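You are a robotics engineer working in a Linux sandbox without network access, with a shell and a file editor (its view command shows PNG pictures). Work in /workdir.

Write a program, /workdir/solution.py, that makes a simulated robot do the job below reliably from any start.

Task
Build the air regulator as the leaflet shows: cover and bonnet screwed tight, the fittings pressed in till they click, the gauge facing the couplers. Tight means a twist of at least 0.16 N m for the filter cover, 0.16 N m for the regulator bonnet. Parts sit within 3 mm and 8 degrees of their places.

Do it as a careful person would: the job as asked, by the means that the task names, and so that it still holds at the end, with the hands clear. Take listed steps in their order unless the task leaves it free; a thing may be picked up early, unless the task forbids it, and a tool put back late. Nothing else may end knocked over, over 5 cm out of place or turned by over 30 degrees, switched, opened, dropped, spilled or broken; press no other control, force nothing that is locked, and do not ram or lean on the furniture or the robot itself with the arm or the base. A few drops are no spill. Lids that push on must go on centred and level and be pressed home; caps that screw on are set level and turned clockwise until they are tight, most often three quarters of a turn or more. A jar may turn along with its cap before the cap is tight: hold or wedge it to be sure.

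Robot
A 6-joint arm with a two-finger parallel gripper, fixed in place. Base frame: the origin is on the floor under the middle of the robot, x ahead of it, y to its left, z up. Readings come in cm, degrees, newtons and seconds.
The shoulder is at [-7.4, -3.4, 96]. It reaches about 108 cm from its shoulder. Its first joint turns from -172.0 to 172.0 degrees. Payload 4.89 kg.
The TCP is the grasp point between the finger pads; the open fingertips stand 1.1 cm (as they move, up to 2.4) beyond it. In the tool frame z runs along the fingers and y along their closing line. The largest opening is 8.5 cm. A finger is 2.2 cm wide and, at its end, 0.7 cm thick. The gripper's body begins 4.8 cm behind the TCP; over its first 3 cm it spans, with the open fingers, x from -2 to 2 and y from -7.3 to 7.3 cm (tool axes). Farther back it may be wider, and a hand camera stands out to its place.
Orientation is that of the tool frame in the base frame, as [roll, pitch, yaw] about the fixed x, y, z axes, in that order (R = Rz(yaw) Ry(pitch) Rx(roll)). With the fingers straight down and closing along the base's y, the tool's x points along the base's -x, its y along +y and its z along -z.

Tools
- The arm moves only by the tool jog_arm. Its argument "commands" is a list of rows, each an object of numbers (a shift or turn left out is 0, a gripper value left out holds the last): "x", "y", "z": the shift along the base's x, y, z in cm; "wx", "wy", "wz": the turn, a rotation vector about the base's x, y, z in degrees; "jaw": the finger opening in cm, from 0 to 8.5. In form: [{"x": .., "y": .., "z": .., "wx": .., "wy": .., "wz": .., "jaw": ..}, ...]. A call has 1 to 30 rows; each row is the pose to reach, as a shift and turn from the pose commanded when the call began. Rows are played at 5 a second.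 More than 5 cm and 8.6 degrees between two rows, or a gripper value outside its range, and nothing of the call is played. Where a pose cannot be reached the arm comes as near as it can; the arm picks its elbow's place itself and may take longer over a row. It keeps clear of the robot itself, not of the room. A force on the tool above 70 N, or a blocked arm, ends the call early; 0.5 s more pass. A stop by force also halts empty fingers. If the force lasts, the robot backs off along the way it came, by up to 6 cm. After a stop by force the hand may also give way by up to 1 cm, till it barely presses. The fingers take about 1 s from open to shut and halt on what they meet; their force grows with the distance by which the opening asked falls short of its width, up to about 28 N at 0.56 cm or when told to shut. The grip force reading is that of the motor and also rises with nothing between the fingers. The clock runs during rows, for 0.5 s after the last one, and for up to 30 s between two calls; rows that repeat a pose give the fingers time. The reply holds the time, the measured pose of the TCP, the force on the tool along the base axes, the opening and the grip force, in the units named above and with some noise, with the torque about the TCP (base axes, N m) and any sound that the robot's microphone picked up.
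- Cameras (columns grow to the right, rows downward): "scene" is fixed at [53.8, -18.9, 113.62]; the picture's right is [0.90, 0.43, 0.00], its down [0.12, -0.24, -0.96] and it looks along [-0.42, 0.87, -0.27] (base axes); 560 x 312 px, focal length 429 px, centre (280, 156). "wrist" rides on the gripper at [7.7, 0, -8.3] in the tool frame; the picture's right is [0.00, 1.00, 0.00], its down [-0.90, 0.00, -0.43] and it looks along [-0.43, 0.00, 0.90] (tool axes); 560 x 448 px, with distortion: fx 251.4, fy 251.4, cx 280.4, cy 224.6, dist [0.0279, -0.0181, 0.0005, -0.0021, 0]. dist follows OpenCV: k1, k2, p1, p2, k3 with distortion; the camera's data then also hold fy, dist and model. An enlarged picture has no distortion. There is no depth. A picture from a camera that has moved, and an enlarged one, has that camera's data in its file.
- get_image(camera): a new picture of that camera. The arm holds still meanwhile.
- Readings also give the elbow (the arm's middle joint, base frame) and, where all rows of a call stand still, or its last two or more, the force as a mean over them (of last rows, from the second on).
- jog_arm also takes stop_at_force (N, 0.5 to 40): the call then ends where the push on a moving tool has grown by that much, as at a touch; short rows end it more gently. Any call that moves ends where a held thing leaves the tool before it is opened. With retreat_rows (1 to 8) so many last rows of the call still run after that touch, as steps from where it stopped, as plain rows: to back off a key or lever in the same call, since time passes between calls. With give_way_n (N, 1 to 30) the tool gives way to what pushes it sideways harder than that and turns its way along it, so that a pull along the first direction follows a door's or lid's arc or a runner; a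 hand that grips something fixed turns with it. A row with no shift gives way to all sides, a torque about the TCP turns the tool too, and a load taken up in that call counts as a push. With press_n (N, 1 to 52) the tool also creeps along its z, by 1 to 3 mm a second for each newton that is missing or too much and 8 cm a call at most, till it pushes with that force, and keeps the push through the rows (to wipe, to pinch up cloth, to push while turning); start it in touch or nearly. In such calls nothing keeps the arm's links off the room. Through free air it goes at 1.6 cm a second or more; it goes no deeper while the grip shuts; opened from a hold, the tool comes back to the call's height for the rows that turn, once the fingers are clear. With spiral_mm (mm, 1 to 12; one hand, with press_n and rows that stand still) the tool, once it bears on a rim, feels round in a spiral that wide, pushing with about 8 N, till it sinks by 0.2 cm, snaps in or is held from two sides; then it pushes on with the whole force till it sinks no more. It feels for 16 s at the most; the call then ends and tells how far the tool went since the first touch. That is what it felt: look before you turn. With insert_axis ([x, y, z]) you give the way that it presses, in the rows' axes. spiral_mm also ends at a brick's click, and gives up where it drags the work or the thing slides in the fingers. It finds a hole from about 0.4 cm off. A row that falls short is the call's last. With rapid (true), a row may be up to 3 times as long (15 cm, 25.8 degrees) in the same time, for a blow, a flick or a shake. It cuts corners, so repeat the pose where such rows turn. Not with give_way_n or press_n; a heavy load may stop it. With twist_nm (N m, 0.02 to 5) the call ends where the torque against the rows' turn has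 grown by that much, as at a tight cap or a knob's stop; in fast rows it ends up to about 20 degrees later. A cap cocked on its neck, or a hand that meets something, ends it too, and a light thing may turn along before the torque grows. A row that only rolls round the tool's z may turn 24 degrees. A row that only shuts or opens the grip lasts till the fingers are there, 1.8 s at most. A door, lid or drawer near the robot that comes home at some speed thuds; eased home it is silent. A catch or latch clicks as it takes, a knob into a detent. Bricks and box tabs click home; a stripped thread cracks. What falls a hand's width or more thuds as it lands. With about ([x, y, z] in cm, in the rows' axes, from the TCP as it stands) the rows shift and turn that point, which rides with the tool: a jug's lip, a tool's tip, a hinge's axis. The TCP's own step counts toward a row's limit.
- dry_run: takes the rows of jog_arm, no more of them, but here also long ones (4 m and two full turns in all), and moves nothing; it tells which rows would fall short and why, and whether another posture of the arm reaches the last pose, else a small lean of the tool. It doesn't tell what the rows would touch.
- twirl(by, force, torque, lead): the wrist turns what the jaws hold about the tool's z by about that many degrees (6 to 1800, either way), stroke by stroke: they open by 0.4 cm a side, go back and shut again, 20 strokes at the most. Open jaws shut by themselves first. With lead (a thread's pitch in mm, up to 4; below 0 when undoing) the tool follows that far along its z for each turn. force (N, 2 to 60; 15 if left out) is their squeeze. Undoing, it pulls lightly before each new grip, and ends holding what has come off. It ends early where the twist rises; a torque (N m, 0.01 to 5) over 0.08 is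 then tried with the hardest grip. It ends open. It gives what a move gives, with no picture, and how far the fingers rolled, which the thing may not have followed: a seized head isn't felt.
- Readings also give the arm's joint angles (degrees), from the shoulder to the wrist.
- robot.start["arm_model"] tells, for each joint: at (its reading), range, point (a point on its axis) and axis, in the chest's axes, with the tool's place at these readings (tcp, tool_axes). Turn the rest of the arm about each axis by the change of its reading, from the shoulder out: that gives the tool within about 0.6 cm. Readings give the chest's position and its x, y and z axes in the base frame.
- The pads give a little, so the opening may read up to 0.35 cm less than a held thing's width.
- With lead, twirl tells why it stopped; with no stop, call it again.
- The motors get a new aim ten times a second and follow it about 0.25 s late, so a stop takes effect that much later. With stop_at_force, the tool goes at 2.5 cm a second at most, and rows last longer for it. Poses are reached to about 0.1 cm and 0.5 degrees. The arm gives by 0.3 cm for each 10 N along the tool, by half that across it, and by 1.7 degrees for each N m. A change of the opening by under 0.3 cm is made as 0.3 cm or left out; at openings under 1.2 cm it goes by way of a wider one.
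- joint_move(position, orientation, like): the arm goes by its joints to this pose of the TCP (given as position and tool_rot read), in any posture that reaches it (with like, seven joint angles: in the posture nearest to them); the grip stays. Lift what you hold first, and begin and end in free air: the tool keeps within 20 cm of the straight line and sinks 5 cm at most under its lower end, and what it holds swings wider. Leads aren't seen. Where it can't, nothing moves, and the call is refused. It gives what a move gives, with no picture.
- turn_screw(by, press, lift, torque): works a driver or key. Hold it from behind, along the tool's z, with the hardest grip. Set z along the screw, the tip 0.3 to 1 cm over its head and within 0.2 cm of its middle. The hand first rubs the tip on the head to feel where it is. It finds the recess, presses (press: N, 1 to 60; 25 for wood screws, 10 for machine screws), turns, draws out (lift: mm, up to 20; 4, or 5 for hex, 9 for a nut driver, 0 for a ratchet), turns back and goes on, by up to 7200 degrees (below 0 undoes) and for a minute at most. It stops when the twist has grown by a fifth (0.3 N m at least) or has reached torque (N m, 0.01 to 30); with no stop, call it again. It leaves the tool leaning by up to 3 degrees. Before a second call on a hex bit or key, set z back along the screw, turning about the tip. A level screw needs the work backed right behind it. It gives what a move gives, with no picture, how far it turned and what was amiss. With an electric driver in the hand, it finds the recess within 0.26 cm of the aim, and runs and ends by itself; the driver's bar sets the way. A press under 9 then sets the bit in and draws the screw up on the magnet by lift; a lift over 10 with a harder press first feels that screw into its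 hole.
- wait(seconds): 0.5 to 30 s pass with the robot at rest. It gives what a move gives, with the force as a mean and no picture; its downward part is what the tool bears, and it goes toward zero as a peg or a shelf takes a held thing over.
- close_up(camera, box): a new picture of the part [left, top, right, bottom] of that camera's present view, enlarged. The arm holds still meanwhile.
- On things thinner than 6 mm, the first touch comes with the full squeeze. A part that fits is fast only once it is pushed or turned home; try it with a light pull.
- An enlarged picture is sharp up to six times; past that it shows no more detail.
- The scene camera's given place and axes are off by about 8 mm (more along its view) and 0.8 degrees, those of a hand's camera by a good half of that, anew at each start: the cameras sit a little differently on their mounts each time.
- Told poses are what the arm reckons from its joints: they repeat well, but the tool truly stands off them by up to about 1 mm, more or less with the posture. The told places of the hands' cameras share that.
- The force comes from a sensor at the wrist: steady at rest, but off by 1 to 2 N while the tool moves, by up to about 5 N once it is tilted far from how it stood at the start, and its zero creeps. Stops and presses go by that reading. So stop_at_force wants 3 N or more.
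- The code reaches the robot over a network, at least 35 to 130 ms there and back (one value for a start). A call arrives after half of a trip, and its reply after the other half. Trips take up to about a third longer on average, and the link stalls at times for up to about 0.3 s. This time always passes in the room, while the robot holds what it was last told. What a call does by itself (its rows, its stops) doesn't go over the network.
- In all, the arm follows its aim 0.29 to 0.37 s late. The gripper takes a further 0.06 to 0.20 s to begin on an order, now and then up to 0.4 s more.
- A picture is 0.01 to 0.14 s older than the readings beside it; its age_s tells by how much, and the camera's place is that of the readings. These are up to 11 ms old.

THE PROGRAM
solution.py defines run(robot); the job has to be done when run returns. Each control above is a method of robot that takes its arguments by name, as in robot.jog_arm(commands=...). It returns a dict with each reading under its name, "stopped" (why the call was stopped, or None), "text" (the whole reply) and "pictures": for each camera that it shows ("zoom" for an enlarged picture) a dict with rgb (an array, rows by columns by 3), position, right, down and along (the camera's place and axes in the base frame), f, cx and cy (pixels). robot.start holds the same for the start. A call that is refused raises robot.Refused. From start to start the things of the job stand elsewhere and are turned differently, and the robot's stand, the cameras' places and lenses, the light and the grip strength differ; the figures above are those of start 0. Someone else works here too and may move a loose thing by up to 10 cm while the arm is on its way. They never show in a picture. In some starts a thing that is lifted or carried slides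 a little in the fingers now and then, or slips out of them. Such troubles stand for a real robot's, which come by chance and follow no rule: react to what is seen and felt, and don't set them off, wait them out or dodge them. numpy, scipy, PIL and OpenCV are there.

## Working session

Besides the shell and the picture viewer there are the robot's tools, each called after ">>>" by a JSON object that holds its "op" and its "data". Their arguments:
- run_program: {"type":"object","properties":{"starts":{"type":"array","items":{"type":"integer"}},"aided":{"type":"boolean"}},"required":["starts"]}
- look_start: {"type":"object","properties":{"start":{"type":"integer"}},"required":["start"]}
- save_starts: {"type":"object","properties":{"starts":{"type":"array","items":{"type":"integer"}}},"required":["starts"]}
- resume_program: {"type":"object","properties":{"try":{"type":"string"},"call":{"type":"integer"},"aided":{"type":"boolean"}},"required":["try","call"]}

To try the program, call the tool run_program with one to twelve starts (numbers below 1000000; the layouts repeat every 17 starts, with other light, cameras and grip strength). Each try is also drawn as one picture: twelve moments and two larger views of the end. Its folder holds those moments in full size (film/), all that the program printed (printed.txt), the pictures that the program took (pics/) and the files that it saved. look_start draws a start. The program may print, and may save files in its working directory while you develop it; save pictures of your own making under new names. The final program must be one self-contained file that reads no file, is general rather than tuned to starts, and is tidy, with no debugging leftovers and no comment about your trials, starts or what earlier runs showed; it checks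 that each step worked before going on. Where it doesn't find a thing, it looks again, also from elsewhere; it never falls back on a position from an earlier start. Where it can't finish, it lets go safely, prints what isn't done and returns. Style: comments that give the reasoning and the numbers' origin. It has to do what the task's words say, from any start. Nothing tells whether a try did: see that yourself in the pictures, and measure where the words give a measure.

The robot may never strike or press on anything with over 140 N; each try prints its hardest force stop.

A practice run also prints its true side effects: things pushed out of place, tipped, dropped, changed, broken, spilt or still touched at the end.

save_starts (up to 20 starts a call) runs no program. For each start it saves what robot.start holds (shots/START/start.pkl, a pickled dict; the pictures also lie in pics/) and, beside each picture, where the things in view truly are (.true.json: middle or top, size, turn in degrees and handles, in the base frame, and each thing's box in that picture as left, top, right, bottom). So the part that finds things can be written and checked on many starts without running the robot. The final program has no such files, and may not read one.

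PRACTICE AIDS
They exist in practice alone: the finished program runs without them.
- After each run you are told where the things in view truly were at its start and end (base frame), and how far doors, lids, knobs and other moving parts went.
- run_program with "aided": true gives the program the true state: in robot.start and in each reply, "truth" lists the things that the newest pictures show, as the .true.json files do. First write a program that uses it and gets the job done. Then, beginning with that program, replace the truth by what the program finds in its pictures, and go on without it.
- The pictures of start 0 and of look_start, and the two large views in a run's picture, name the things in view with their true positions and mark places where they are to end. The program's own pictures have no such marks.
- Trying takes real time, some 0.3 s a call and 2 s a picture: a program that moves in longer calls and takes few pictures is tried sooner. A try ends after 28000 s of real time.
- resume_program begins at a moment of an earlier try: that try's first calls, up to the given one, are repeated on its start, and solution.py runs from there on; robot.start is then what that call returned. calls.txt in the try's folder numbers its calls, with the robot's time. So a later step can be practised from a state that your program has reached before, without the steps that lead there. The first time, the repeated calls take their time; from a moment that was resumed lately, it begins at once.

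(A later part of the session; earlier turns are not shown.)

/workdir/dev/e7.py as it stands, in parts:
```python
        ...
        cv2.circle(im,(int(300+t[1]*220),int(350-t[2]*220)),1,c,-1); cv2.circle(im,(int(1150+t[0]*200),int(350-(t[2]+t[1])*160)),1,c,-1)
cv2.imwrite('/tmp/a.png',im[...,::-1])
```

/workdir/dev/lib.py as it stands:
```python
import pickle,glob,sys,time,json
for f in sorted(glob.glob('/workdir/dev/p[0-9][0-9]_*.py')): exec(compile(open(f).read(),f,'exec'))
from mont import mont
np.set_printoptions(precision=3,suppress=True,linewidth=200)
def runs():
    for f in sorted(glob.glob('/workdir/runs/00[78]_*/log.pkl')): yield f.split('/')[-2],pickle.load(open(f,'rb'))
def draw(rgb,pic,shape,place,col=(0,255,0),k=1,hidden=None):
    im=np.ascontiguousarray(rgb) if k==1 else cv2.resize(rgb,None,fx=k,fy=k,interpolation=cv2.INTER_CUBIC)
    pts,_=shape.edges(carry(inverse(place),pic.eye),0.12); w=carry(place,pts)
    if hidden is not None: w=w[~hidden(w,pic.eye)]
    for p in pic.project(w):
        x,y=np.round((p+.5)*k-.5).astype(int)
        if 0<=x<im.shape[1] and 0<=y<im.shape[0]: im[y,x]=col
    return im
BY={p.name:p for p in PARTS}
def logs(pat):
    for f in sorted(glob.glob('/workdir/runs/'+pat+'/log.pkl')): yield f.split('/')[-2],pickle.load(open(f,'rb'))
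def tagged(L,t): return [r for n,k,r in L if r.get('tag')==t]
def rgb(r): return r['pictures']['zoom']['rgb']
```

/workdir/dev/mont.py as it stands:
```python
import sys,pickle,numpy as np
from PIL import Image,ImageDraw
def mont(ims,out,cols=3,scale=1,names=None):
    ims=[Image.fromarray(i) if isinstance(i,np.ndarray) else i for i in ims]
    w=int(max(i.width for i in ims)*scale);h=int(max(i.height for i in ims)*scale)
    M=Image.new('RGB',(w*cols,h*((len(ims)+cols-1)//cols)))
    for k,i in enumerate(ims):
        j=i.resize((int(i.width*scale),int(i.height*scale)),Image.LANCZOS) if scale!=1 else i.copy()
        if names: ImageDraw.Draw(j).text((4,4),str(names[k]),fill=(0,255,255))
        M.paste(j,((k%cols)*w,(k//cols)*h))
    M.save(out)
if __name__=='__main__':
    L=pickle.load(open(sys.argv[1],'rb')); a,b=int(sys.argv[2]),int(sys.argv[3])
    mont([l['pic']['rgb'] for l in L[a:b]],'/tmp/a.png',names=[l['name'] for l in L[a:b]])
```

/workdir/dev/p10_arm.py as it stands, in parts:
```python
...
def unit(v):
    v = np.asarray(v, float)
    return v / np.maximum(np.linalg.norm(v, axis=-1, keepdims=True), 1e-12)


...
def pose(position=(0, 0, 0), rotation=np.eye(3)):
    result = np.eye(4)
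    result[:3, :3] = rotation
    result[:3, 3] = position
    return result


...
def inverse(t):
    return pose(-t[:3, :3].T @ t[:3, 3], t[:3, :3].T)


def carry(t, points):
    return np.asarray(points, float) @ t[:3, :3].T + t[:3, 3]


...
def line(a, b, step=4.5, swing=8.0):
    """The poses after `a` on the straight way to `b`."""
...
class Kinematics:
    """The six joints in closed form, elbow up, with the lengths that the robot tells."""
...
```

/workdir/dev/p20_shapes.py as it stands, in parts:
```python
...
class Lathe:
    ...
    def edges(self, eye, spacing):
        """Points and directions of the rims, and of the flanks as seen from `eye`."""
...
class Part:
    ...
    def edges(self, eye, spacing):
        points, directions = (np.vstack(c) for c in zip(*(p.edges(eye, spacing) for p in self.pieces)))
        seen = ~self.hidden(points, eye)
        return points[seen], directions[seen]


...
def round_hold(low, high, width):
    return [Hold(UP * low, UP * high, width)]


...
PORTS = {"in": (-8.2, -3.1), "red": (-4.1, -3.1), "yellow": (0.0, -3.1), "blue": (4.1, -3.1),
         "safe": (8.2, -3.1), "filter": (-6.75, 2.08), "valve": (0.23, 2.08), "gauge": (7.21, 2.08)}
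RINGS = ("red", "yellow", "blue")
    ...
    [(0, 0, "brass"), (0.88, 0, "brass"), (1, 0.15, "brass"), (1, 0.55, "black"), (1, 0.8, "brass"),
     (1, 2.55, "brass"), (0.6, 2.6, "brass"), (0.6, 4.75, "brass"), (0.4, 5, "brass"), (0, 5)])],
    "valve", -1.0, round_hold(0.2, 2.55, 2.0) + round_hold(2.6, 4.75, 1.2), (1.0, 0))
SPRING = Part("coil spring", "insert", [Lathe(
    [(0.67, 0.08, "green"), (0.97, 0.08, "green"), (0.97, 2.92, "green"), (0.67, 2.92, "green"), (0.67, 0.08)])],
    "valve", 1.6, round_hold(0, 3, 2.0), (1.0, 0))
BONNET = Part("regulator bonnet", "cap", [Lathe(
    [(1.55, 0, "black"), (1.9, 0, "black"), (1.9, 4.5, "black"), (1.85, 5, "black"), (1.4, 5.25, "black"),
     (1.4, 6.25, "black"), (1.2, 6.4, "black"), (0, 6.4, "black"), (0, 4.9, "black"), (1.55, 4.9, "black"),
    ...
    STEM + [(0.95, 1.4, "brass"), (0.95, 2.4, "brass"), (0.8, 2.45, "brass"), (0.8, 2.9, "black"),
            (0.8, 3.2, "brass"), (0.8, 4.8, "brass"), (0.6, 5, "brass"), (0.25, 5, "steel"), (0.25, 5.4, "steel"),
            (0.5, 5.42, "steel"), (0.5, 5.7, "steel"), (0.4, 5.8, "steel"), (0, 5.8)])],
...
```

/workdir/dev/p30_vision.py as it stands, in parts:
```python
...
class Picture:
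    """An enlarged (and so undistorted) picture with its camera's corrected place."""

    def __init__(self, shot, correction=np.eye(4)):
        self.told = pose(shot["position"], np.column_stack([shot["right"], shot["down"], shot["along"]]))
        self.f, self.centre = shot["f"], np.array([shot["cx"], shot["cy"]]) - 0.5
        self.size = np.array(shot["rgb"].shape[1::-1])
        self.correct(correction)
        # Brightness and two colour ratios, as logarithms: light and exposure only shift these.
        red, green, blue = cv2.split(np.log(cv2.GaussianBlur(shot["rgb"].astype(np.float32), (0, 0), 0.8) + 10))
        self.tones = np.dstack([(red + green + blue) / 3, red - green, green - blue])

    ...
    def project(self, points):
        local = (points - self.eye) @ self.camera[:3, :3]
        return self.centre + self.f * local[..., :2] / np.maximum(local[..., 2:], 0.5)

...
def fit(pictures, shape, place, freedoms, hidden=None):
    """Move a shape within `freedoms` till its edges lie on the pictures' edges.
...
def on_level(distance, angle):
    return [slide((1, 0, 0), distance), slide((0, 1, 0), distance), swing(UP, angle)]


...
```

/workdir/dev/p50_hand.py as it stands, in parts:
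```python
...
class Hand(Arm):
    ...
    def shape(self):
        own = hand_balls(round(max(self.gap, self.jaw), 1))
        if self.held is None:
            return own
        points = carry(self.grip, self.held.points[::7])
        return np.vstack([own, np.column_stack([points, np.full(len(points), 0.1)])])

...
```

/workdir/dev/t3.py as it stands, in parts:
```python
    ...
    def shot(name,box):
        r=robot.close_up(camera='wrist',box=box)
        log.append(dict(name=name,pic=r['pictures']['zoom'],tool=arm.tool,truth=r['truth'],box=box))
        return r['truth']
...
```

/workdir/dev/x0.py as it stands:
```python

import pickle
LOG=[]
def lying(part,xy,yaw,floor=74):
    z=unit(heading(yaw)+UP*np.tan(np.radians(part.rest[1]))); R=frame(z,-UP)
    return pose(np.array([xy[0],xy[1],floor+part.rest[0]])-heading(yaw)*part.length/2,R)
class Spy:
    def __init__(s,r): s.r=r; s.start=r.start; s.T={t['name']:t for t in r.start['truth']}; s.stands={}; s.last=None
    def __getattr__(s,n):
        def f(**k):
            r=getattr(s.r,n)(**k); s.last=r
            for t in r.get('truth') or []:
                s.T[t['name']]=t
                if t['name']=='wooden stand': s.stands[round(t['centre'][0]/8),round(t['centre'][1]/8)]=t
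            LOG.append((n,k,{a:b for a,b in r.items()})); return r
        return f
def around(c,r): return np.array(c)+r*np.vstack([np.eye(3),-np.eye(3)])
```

```bash
cd /workdir/dev; cat > e8.py <<'EOF'
from lib import *
exec(open('x0.py').read().split('class Spy')[0])
out={}
for name,L in logs('01[34]_*'):
    I=L[0][2]
    if 'T' not in I: continue
    fl=I['block2'][2,3]-2.8
    for r in tagged(L,'close'):
        part=BY[r['part']]; t=I['T'][r['part']]; p=Picture(r['pictures']['zoom'],I['correction']); best=None
        c=t['centre']
        if t['tilt']<10: gs=[pose((c[0],c[1],fl))]; fr=on_level(.4,1)[:2]
        else: gs=[lying(part,c,t['yaw']+k,fl) for k in(0,90,180,270)]; fr=on_level(.4,4)
        for g in gs:
            P,q=fit([p],part,g,fr)
            if best is None or q>best[0]: best=(q,P,gs.index(g) if len(gs)==1 else [i for i,x in enumerate(gs) if x is g][0])
        q,P,k=best
        out.setdefault(part.name,[]).append((name,r['pictures']['zoom'],I['correction'],P))
        print(name,part.name,'q%.2f'%q,k,(carry(P,part.middle)-c).round(2))
pickle.dump(out,open('close.pkl','wb'))
EOF
sed -i 's/gs.index(g) if len(gs)==1 else //' e8.py; python e8.py | sort -k2
cat > v4.py <<'EOF'
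from lib import *
out=pickle.load(open('close.pkl','rb')); ims=[]
S=90
for spec in sys.argv[1:]:
    nm,i=spec.split(':'); nm=[k for k in out if nm in k][0]; part=BY[nm]; name,shot,C,P=out[nm][int(i)]
    p=Picture(shot,C); ax=P[:3,2]; mid=carry(P,part.middle); side=unit(np.cross(ax,p.eye-mid))
    R=2.5 if part.radius>1.5 else 1.6
    hs=np.arange(-.5,7.4 if part.radius>1.5 else 6.3,1/S); rs=np.arange(-R,R,1/S)
    W=P[:3,3]+hs[None,:,None]*ax+rs[:,None,None]*side
    im=cv2.remap(shot['rgb'],p.project(W).astype(np.float32),None,cv2.INTER_CUBIC)
    im=(255*(im/255)**(.55 if 'bonnet' in nm or 'gauge' in nm else .85)).astype(np.uint8)
    pts,_=part.edges(carry(inverse(P),p.eye),0.1); w=carry(P,pts); n=np.cross(ax,side)
    ray=w-p.eye; w=p.eye+ray*(((P[:3,3]-p.eye)@n)/(ray@n))[:,None]
    for q in w:
        x=int(round(((q-P[:3,3])@ax+.5)*S)); y=int(round(((q-P[:3,3])@side+R)*S))
        if 0<=x<im.shape[1] and 0<=y<im.shape[0]: im[y,x]=(255,0,255)
    for h in np.arange(0,7.1,.5):
        x=int((h+.5)*S); cv2.line(im,(x,0),(x,10 if h%1 else 18),(0,255,255),1)
    for h in np.arange(-2.5,2.6,.5):
        y=int((h+R)*S); cv2.line(im,(0,y),(10 if h%1 else 18,y),(0,255,255),1)
    ims.append(im)
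mont(ims,'/tmp/a.png',cols=2,names=sys.argv[1:])
EOF
rm -f /tmp/a.png; python v4.py blue:0 red:1 yellow:1 yellow:2 nipple:0 nipple:1 safety:0 safety:1
```

```text
013_start3 blue coupler q0.76 2 [-0.08  0.02  0.02]
014_start4 blue coupler q0.77 2 [-0.01  0.01  0.07]
014_start6 blue coupler q0.81 2 [ 0.06 -0.01  0.02]
014_start4 coil spring q0.59 0 [0.31 0.24 0.02]
014_start10 coil spring q0.64 0 [ 0.22  0.36 -0.03]
014_start15 coil spring q0.66 0 [ 0.24  0.15 -0.01]
014_start6 coil spring q0.70 0 [ 0.26  0.26 -0.03]
014_start2 filter element q0.59 0 [-0.02  0.07 -0.01]
014_start13 filter element q0.65 0 [-0.19 -0.17  0.  ]
014_start11 filter element q0.69 0 [-0.06 -0.02  0.03]
014_start6 filter element q0.77 0 [ 0.09 -0.08  0.02]
013_start3 hose nipple q0.64 0 [0.01 0.08 0.07]
014_start11 hose nipple q0.67 0 [-0.07  0.05  0.08]
014_start16 hose nipple q0.70 0 [0.09 0.03 0.08]
014_start11 pressure gauge q0.87 3 [-0.13  0.02  0.03]
014_start13 pressure gauge q0.90 3 [-0.04  0.02  0.  ]
014_start16 pressure gauge q0.91 3 [0.13 0.   0.03]
013_start3 red coupler q0.76 2 [-0.04  0.    0.02]
014_start16 red coupler q0.78 2 [0.12 0.02 0.03]
014_start10 red coupler q0.79 2 [0.01 0.01 0.02]
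014_start15 red coupler q0.81 2 [-0.03 -0.08  0.04]
014_start2 red coupler q0.84 2 [ 0.13  0.08 -0.01]
014_start4 regulator bonnet q0.47 0 [-0.08  0.03  0.07]
014_start13 regulator bonnet q0.60 0 [-0.08  0.06  0.  ]
014_start10 regulator bonnet q0.62 0 [0.1  0.04 0.02]
014_start15 regulator bonnet q0.63 0 [-0.01 -0.03  0.04]
014_start2 safety valve q0.21 3 [ 0.32 -0.05  0.01]
014_start4 safety valve q0.22 3 [-0.43 -0.27  0.09]
013_start3 valve plunger q0.66 0 [0.02 0.01 0.02]
014_start6 valve plunger q0.70 0 [ 0.1  -0.04  0.02]
014_start2 valve plunger q0.71 0 [ 0.05  0.08 -0.01]
014_start13 valve plunger q0.71 0 [-0.13 -0.01  0.  ]
014_start10 yellow coupler q0.83 2 [0.03 0.05 0.02]
014_start15 yellow coupler q0.84 2 [ 0.04 -0.04  0.04]
014_start11 yellow coupler q0.84 2 [-0.09  0.03  0.03]
014_start16 yellow coupler q0.86 2 [0.12 0.05 0.03]
```

View /tmp/a.png

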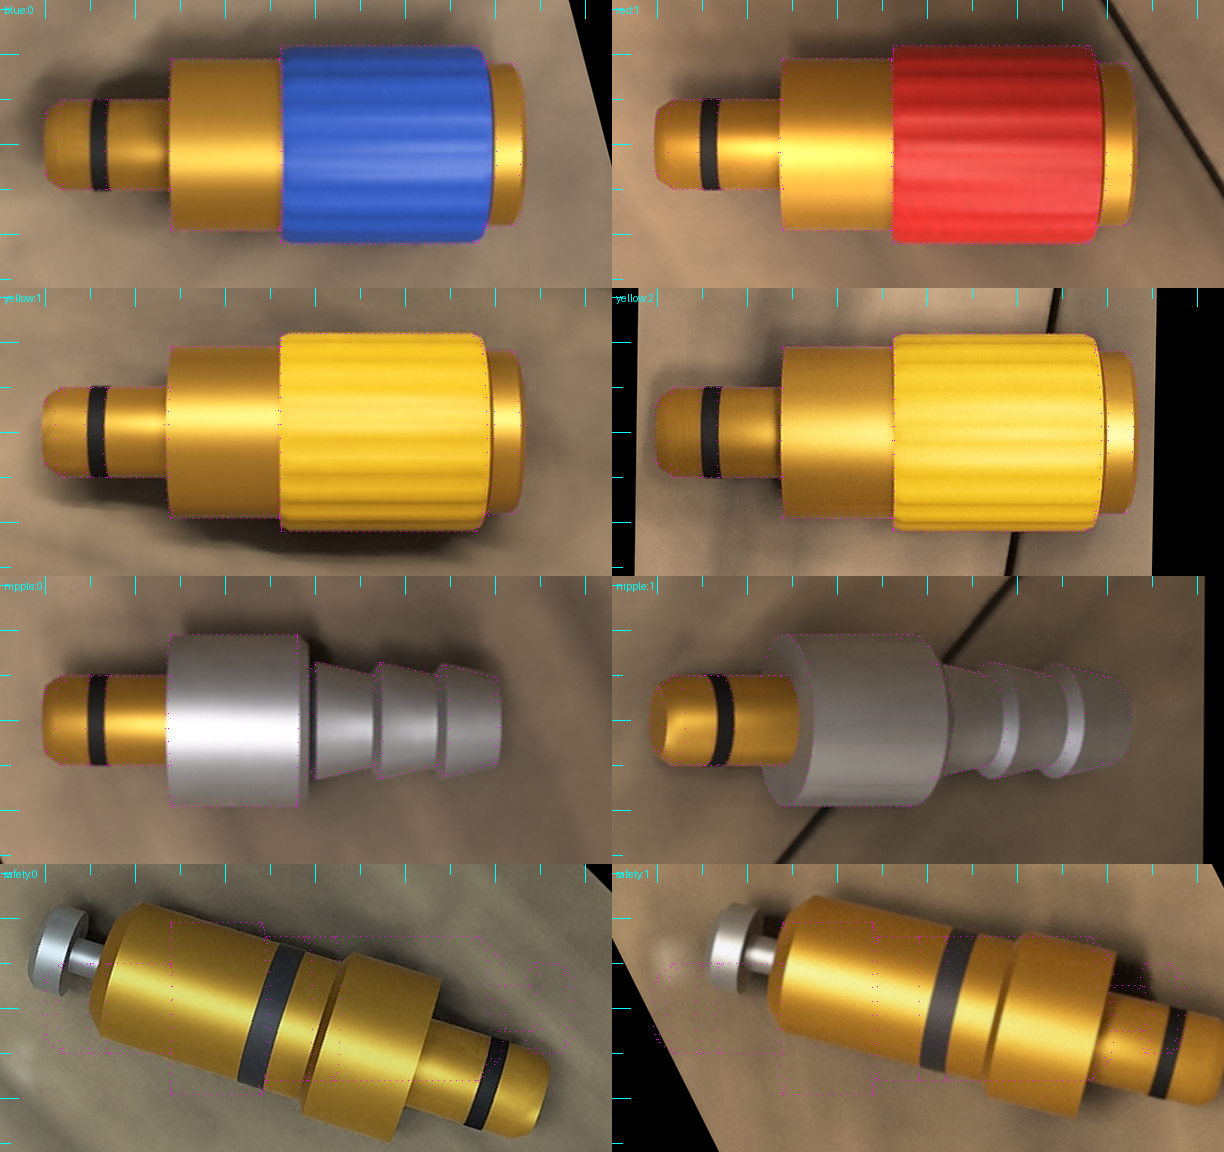

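```bash
cd /workdir/dev; sed -i "s/for k in(0,90,180,270)\]; fr=on_level(.4,4)/for k in((0,90,180,270) if 'safety' not in part.name else range(0,360,10))]; fr=on_level(.4,6)/" e8.py; python e8.py | grep safety; rm -f /tmp/a.png; python v4.py safety:0 safety:1 plunger:0 plunger:1 element:0 element:2 spring:0 spring:2
```

```text
014_start2 safety valve q0.81 7 [0.07 0.02 0.01]
014_start4 safety valve q0.73 8 [-0.05  0.06  0.09]
```

View /tmp/a.png

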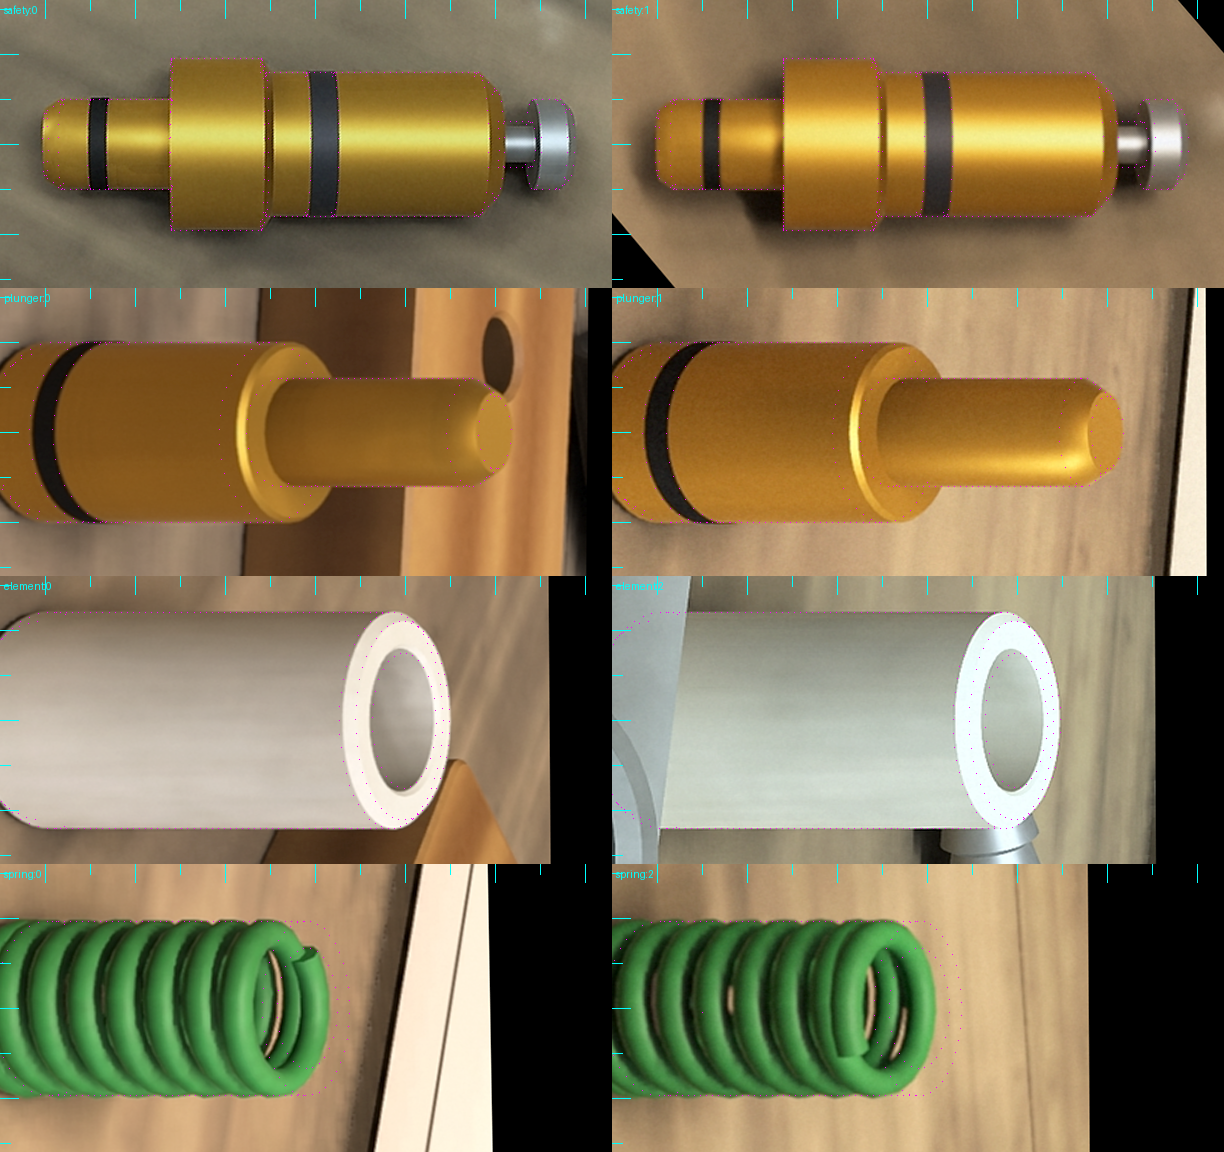

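```bash
cd /workdir/dev; rm -f /tmp/a.png; python v4.py gauge:0 gauge:1 bonnet:0 bonnet:3
```

```text
(no output)
```

View /tmp/a.png

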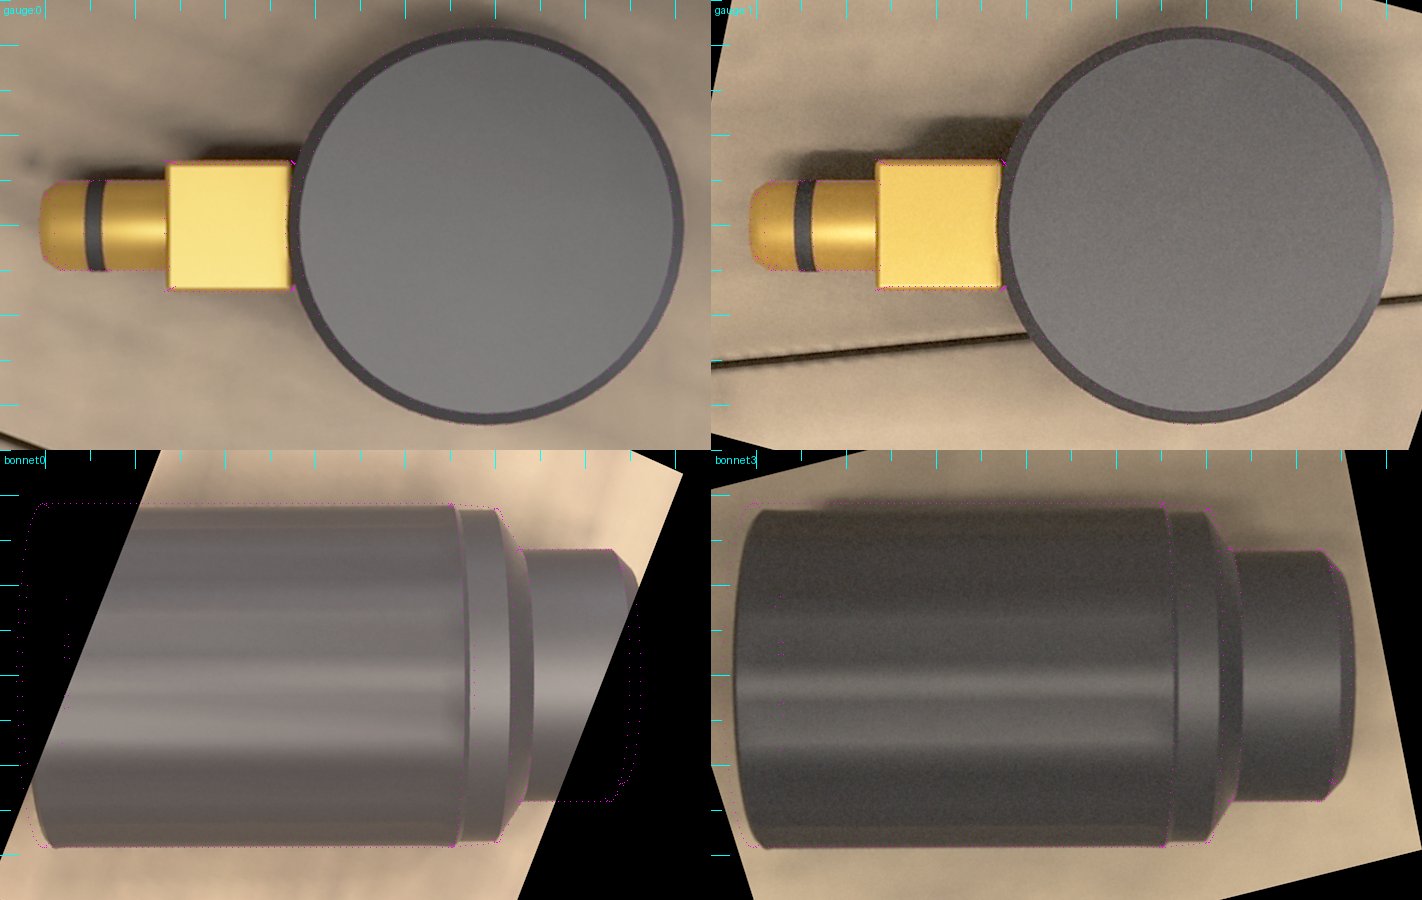

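```bash
cd /workdir/dev; cat > v5.py <<'EOF'
from lib import *
ims=[];names=[]
for name,L in logs('01[34]_*'):
    I=L[0][2]
    for r in tagged(L,'port'):
        p=Picture(r['pictures']['zoom'],I['correction']); B=I['block2']; S=80; nm=r['port']
        z=0 if nm=='gauge' else 1.0
        g=np.arange(-2.6,2.6,1/S); X,Y=np.meshgrid(g,-g)
        W=carry(B,np.dstack([X+PORTS[nm][0],Y+PORTS[nm][1],X*0+z]))
        im=cv2.remap(rgb(r),p.project(W).astype(np.float32),None,cv2.INTER_CUBIC)
        for rad in(.5,1,1.5,2):
            for a in np.arange(0,6.28,.1): im[int((2.6+rad*np.sin(a))*S),int((2.6+rad*np.cos(a))*S)]=(255,0,255)
        ims.append(im); names.append(name+nm+str(carry(inverse(B),p.eye).round(1)))
mont(ims,'/tmp/a.png',cols=3,names=names)
EOF
rm -f /tmp/a.png; python v5.py
```

```text
(no output)
```

View /tmp/a.png

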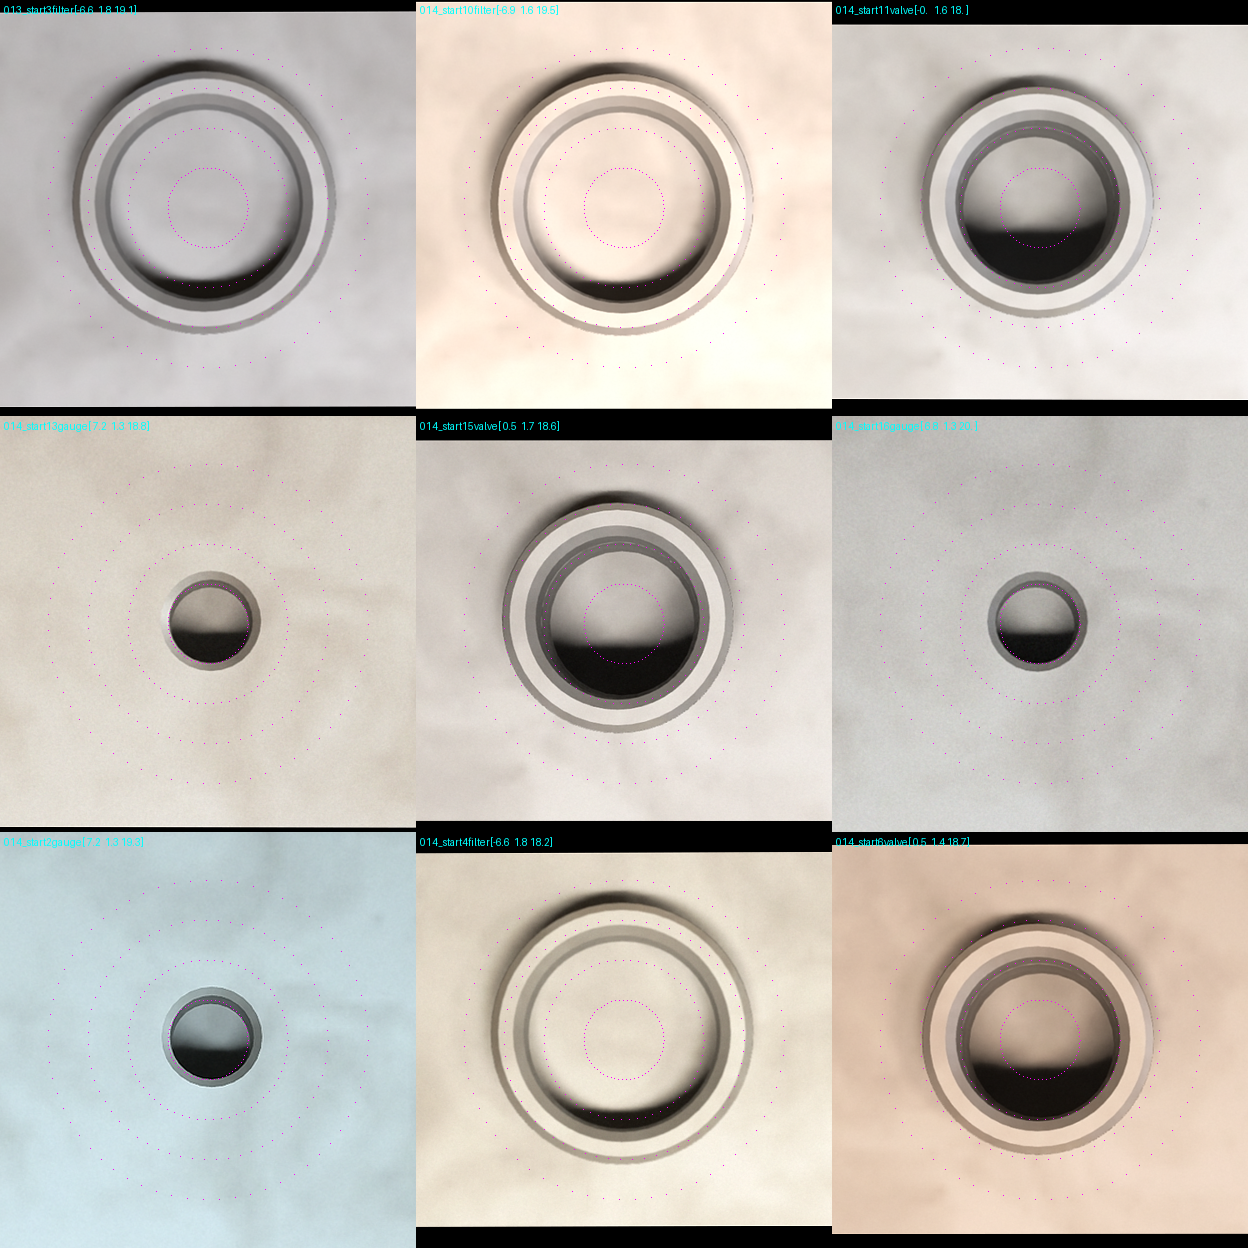

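```bash
cd /workdir/dev; python - <<'EOF'
s=open('p20_shapes.py').read()
s=s.replace('"filter": (-6.75, 2.08), "valve": (0.23, 2.08), "gauge": (7.21, 2.08)','"filter": (-6.8, 2.12), "valve": (0.2, 2.12), "gauge": (7.2, 2.12)')
s=s.replace('''(1, 2.55, "brass"), (0.6, 2.6, "brass"), (0.6, 4.75, "brass"), (0.4, 5, "brass"), (0, 5)])],
    "valve", -1.0, round_hold(0.2, 2.55, 2.0)''','''(1, 2.5, "brass"), (0.9, 2.6, "brass"), (0.6, 2.6, "brass"), (0.6, 4.75, "brass"), (0.42, 5, "brass"), (0, 5)])],
    "valve", -1.6, round_hold(0.2, 2.5, 2.0)''')
s=s.replace('''[(0.67, 0.08, "green"), (0.97, 0.08, "green"), (0.97, 2.92, "green"), (0.67, 2.92, "green"), (0.67, 0.08)])],
    "valve", 1.6,''','''[(0.7, 0.25, "green"), (0.98, 0.25, "green"), (0.98, 2.75, "green"), (0.7, 2.75, "green"), (0.7, 0.25)])],
    "valve", 1.2,''')
s=s.replace('''[(1.55, 0, "black"), (1.9, 0, "black"), (1.9, 4.5, "black"), (1.85, 5, "black"), (1.4, 5.25, "black"),''','''[(1.55, 0, "black"), (1.78, 0, "black"), (1.87, 0.12, "black"), (1.87, 4.5, "black"), (1.83, 5, "black"), (1.4, 5.25, "black"),''')
s=s.replace('(0.25, 5, "steel"), (0.25, 5.4, "steel")','(0.2, 5, "steel"), (0.2, 5.4, "steel")')
open('p20_shapes.py','w').write(s)
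EOF
cat x1.py | head -120; python - <<'EOF'
from lib import *
name,L=next(logs('013*')); K=Kinematics(L[0][2]['start']); print(vars(K)); print(L[0][2]['start'].keys())
EOF
```

```text
import pickle
LOG=[]
def lying(part,xy,yaw,floor=74):
    z=unit(heading(yaw)+UP*np.tan(np.radians(part.rest[1]))); R=frame(z,-UP)
    return pose(np.array([xy[0],xy[1],floor+part.rest[0]])-heading(yaw)*part.length/2,R)
class Spy:
    def __init__(s,r): s.r=r; s.start=r.start; s.T={t['name']:t for t in r.start['truth']}; s.stands={}; s.last=None
    def __getattr__(s,n):
        def f(**k):
            r=getattr(s.r,n)(**k); s.last=r
            for t in r.get('truth') or []:
                s.T[t['name']]=t
                if t['name']=='wooden stand': s.stands[round(t['centre'][0]/8),round(t['centre'][1]/8)]=t
            LOG.append((n,k,{a:b for a,b in r.items()})); return r
        return f
def blobs(mask):
    n,_,st,c=cv2.connectedComponentsWithStats(mask.astype(np.uint8))
    return c[1:],st[1:,4]
def find_block(pic):
    t=pic.tones-np.median(pic.tones.reshape(-1,3),0)
    masks=[t[...,1]>.55,(t[...,2]>.3)&(t[...,1]<.3),(t[...,2]<-.55)&(t[...,1]<-.35)]
    pts=[]
    for m in masks:
        c,a=blobs(m); P=pic.at_height(c,76.6); d=np.linalg.norm(P-pic.eye,axis=1)
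        dep=(P-pic.eye)@pic.camera[:3,2]
        area=a*dep**3/pic.f**2/(pic.eye[2]-76.6)
        pts.append(P[(area>1.5)&(area<9)])
    best=None
    for r in pts[0]:
        for b in pts[2]:
            for y in pts[1]:
                e=abs(np.linalg.norm(r-b)-8.3)+2*np.linalg.norm((r+b)/2-y)
                if e<1.2 and (best is None or e<best[0]): best=(e,y,azimuth(b-r))
    if best is None: return None
    e,y,yaw=best
    return y+3.1*heading(yaw+90),yaw,e
def around(c,r): return np.array(c)+r*np.vstack([np.eye(3),-np.eye(3)])
def setup(robot):
    robot=Spy(robot); H=Hand(robot)
    for az in (45,15,70):
        H.travel(H.view(heading(az)*64+UP*74,55,az+180,0)); b=find_block(H.shoot())
        if b: break
    t=dict(yaw=b[1]); c=b[0]*(1,1,0)+UP*76.8; B=pose(c,turn(UP*t['yaw']))
    back=t['yaw']-90; P=[]; r=carry(B,(0,-3.1,0))
    for dy,lean,d in((90,0,22),(0,0,22),(-90,0,22),(-45,0,36),(0,40,24),(45,25,18)):
        try: H.travel(H.view(r,d,back+dy,lean)); P.append(H.shoot(carry(B,[(-8,-5,0),(8,-5,0),(8,4,0),(-8,4,0)]))); LOG[-1][2]['tag']='cal'; LOG[-1][2]['tool']=H.tool
        except Trouble as e: print(e)
    for gp in(8.5,6,4,2,0):
        H.play([H.aim]*3,jaw=gp); H.shoot(carry(H.tool,[(1.3,s*(gp/2+1),z) for s in(1,-1) for z in(fingertip(gp)+.3,fingertip(gp)-4.2)])); LOG[-1][2].update(tag='pad',tool=H.tool,gap=H.gap)
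    H.correction,B,sp=calibrate(P,B); S=H.scene=Scene(B); print('cal',sp,B[:3,3],c)
    t=pose(carry(B,(-3.3,0.3,2.37+.8)),frame(-UP,-B[:3,1])); H.travel(t); H.play(line(t,shifted(t,-UP*1.5),.1),stop_at_force=4)
    print('touch',H.tool[2,3]-2.37,H.force); LOG[-1][2]['tag']='touch'; LOG[0][2]['block']=B; LOG[0][2]['start']=robot.start
    S.block[2,3]=H.tool[2,3]-2.37; S.table=S.block[2,3]-2.8
    for k in(-1,1):
        try: H.travel(H.view(c+k*25*B[:3,0],50,back,10)); H.shoot()
        except Trouble as e: print(e)
    S.stands=[pose(np.array(t['centre'])+UP*1.1,turn(UP*t['yaw'])) for t in robot.stands.values()]
    if len(S.stands)<2: S.stands+=[B@pose((x,-2,-.6)) for x in(-22.5,22.5)]
    if 'leaflet' in robot.T:
        t=robot.T['leaflet']; L=pose(np.array(t['centre']),turn(UP*t['yaw'])); 
        S.others=[Solid(L@pose((0,1.5,0),turn((-33,0,0))),(22,2.5,17))]; print(t)
    for p in PARTS:
        t=robot.T[p.name]; S.places[p]=pose((*t['centre'][:2],74)) if t['tilt']<10 else lying(p,t['centre'],t['yaw']+90)
        if t['tilt']>10 : S.others_=0
    return robot,H,S
def locate(robot,H,part):
    S=H.scene; t=robot.T[part.name]; c=np.array(t['centre'])
    for lean in(0,15,30,40):
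        v=H.view(c,24,azimuth(c)+180,lean)
        if H.route(v): break
    H.travel(v); H.shoot(); t=robot.T[part.name]; c=np.array(t['centre']); P=[H.shoot(around(c,5))]
    if t['tilt']<10: T,q=fit(P,part,pose([c[0],c[1],c[2]-part.length/2]),on_level(.3,1)[:2])
    else: T,q=max((fit(P,part,lying(part,c,y,S.table),on_level(.3,9)) for y in range(0,360,15)),key=lambda r:r[1])
    S.places[part]=T; return T
def choose(H,part,leans,targets,release):
    S=H.scene; K=H.kinematics; T=S.places[part]; best=None
    G=[g for g in grasps(part,T,S.table,leans) if K.joints(g.tool) is not None and K.joints(shifted(g.tool,UP*8)) is not None]
    for g in G: g.room=S.room([g.tool],hand_balls(g.width+2*PLAY),S.solids())[0]
    G=[g for g in G if g.room>.2]; sol=S.solids(part)
    for g in G:
        tools=[t@inverse(g.grip) for t in targets]; tools=[t for t in tools if K.joints(t) is not None]
        if not tools: continue
        rooms=S.room(tools,hand_balls(g.width+.7),sol); k=rooms.argmax()
        sc=min(g.room,.6)+min(rooms[k],.6)*1.5+min(g.bite,2)*.6-abs(abs(g.lean)-abs(np.mean(np.abs(leans))))*.003-abs(K.joints(tools[k])[5])*.001
        if rooms[k]>.15 and (best is None or sc>best[0]): best=(sc,g,tools[k],rooms[k])
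    if best: print(part.name,len(G),'lean',best[1].lean,'bite %.2f room %.2f %.2f'%(best[1].bite,best[1].room,best[3]),'grip',best[1].grip[:3,3].round(2),best[1].grip[:3,2].round(2))
    else: print(part.name,'no plan',len(G))
    return best
def say(robot,H,tag,part=None):
    r=H.reply; s=f"{tag}: F{np.round(H.force,1).tolist()} T{r['wrist_torque'][2]} gap {H.gap} stop={str(r['stopped'])[:22]} {r.get('heard','')}"
    if H.held is not None: s+=' z=%.2f'%((H.tool@H.grip)[2,3]-H.scene.block[2,3])
    print(s)
def truth(robot,H,part):
    t=robot.T[part.name]; c=carry(inverse(H.scene.block),t['centre'])
    print('   truth',part.name,(c-(*PORTS[part.port],part.length/2)).round(2),'yaw',t['yaw'],'tilt',t['tilt'],t['foot_top_z'])
def pick(robot,H,part,g):
    H.travel(shifted(g.tool,UP*5),g.width+2*PLAY)
    H.play(line(H.aim,g.tool,1.2),stop_at_force=8)
    H.play([g.tool]*3,jaw=max(0,g.width-1))
    H.held,H.grip=part,g.grip; inhand(H)
    H.play(line(H.aim,shifted(g.tool,UP*5),2)); say(robot,H,'lifted')
def inhand(H):
    p=H.held; T=H.tool@H.grip; P=H.shoot(around(carry(T,p.middle),p.length/2+1)); R=H.tool[:3,:3]
    LOG[-1][2].update(tag='hand',tool=H.tool,grip=H.grip,part=p.name,gap=H.gap,correction=H.correction)
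def release(robot,H,g,up=7):
    p=H.held; H.scene.places[p]=H.tool@H.grip
    H.play([H.aim]*3,jaw=g.width+.7); H.held=None
    H.play(line(H.aim,shifted(H.aim,UP*up),2)); H.shoot(around(carry(H.scene.places[p],p.middle),5)); truth(robot,H,p)
def spin(T,step=10): return [T@pose(rotation=turn(UP*a)) for a in range(0,360,step)]
def setin(robot,H,part,leans,level,entry,deep,force=4):
    S=H.scene; locate(robot,H,part)
    b=choose(H,part,leans,spin(S.port(part.port,level)),0)
    if not b: return None
    _,g,t,_=b; pick(robot,H,part,g)
    if abs(H.gap-g.width)>.4: H.held=None; return setin(robot,H,part,leans,level,entry,deep,force)
    H.travel(shifted(t,UP*(entry-level+1.5))); inhand(H)
    H.play(line(H.aim,shifted(t,UP*(entry-level+.3)),1))
    H.play(line(H.aim,shifted(t,UP*(deep-level)),.2),stop_at_force=force); say(robot,H,'lowered')
    return g
{'limits': array([[-170.,  170.],
       [ -95.,  112.],
       [   2.,  164.],
       [ -66.,  273.],
       [-170.,  170.],
       [-175.,  175.]]), 'base': array([ 5.98,  0.01, 95.99]), 'upper': np.float64(42.50336857080171), 'fore': np.float64(39.20908304246754), 'offset': np.float64(13.398944), 'knuckle': np.float64(10.005708999999996), 'hand': np.float64(24.205838000000004)}
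dict_keys(['stopped', 'text', 'time', 'position', 'tool_rot', 'wrist_force', 'wrist_torque', 'finger_gap', 'grip_force', 'joint angles', 'elbow', 'chest position', 'chest axes', 'truth', 'pictures', 'arm_model'])
```

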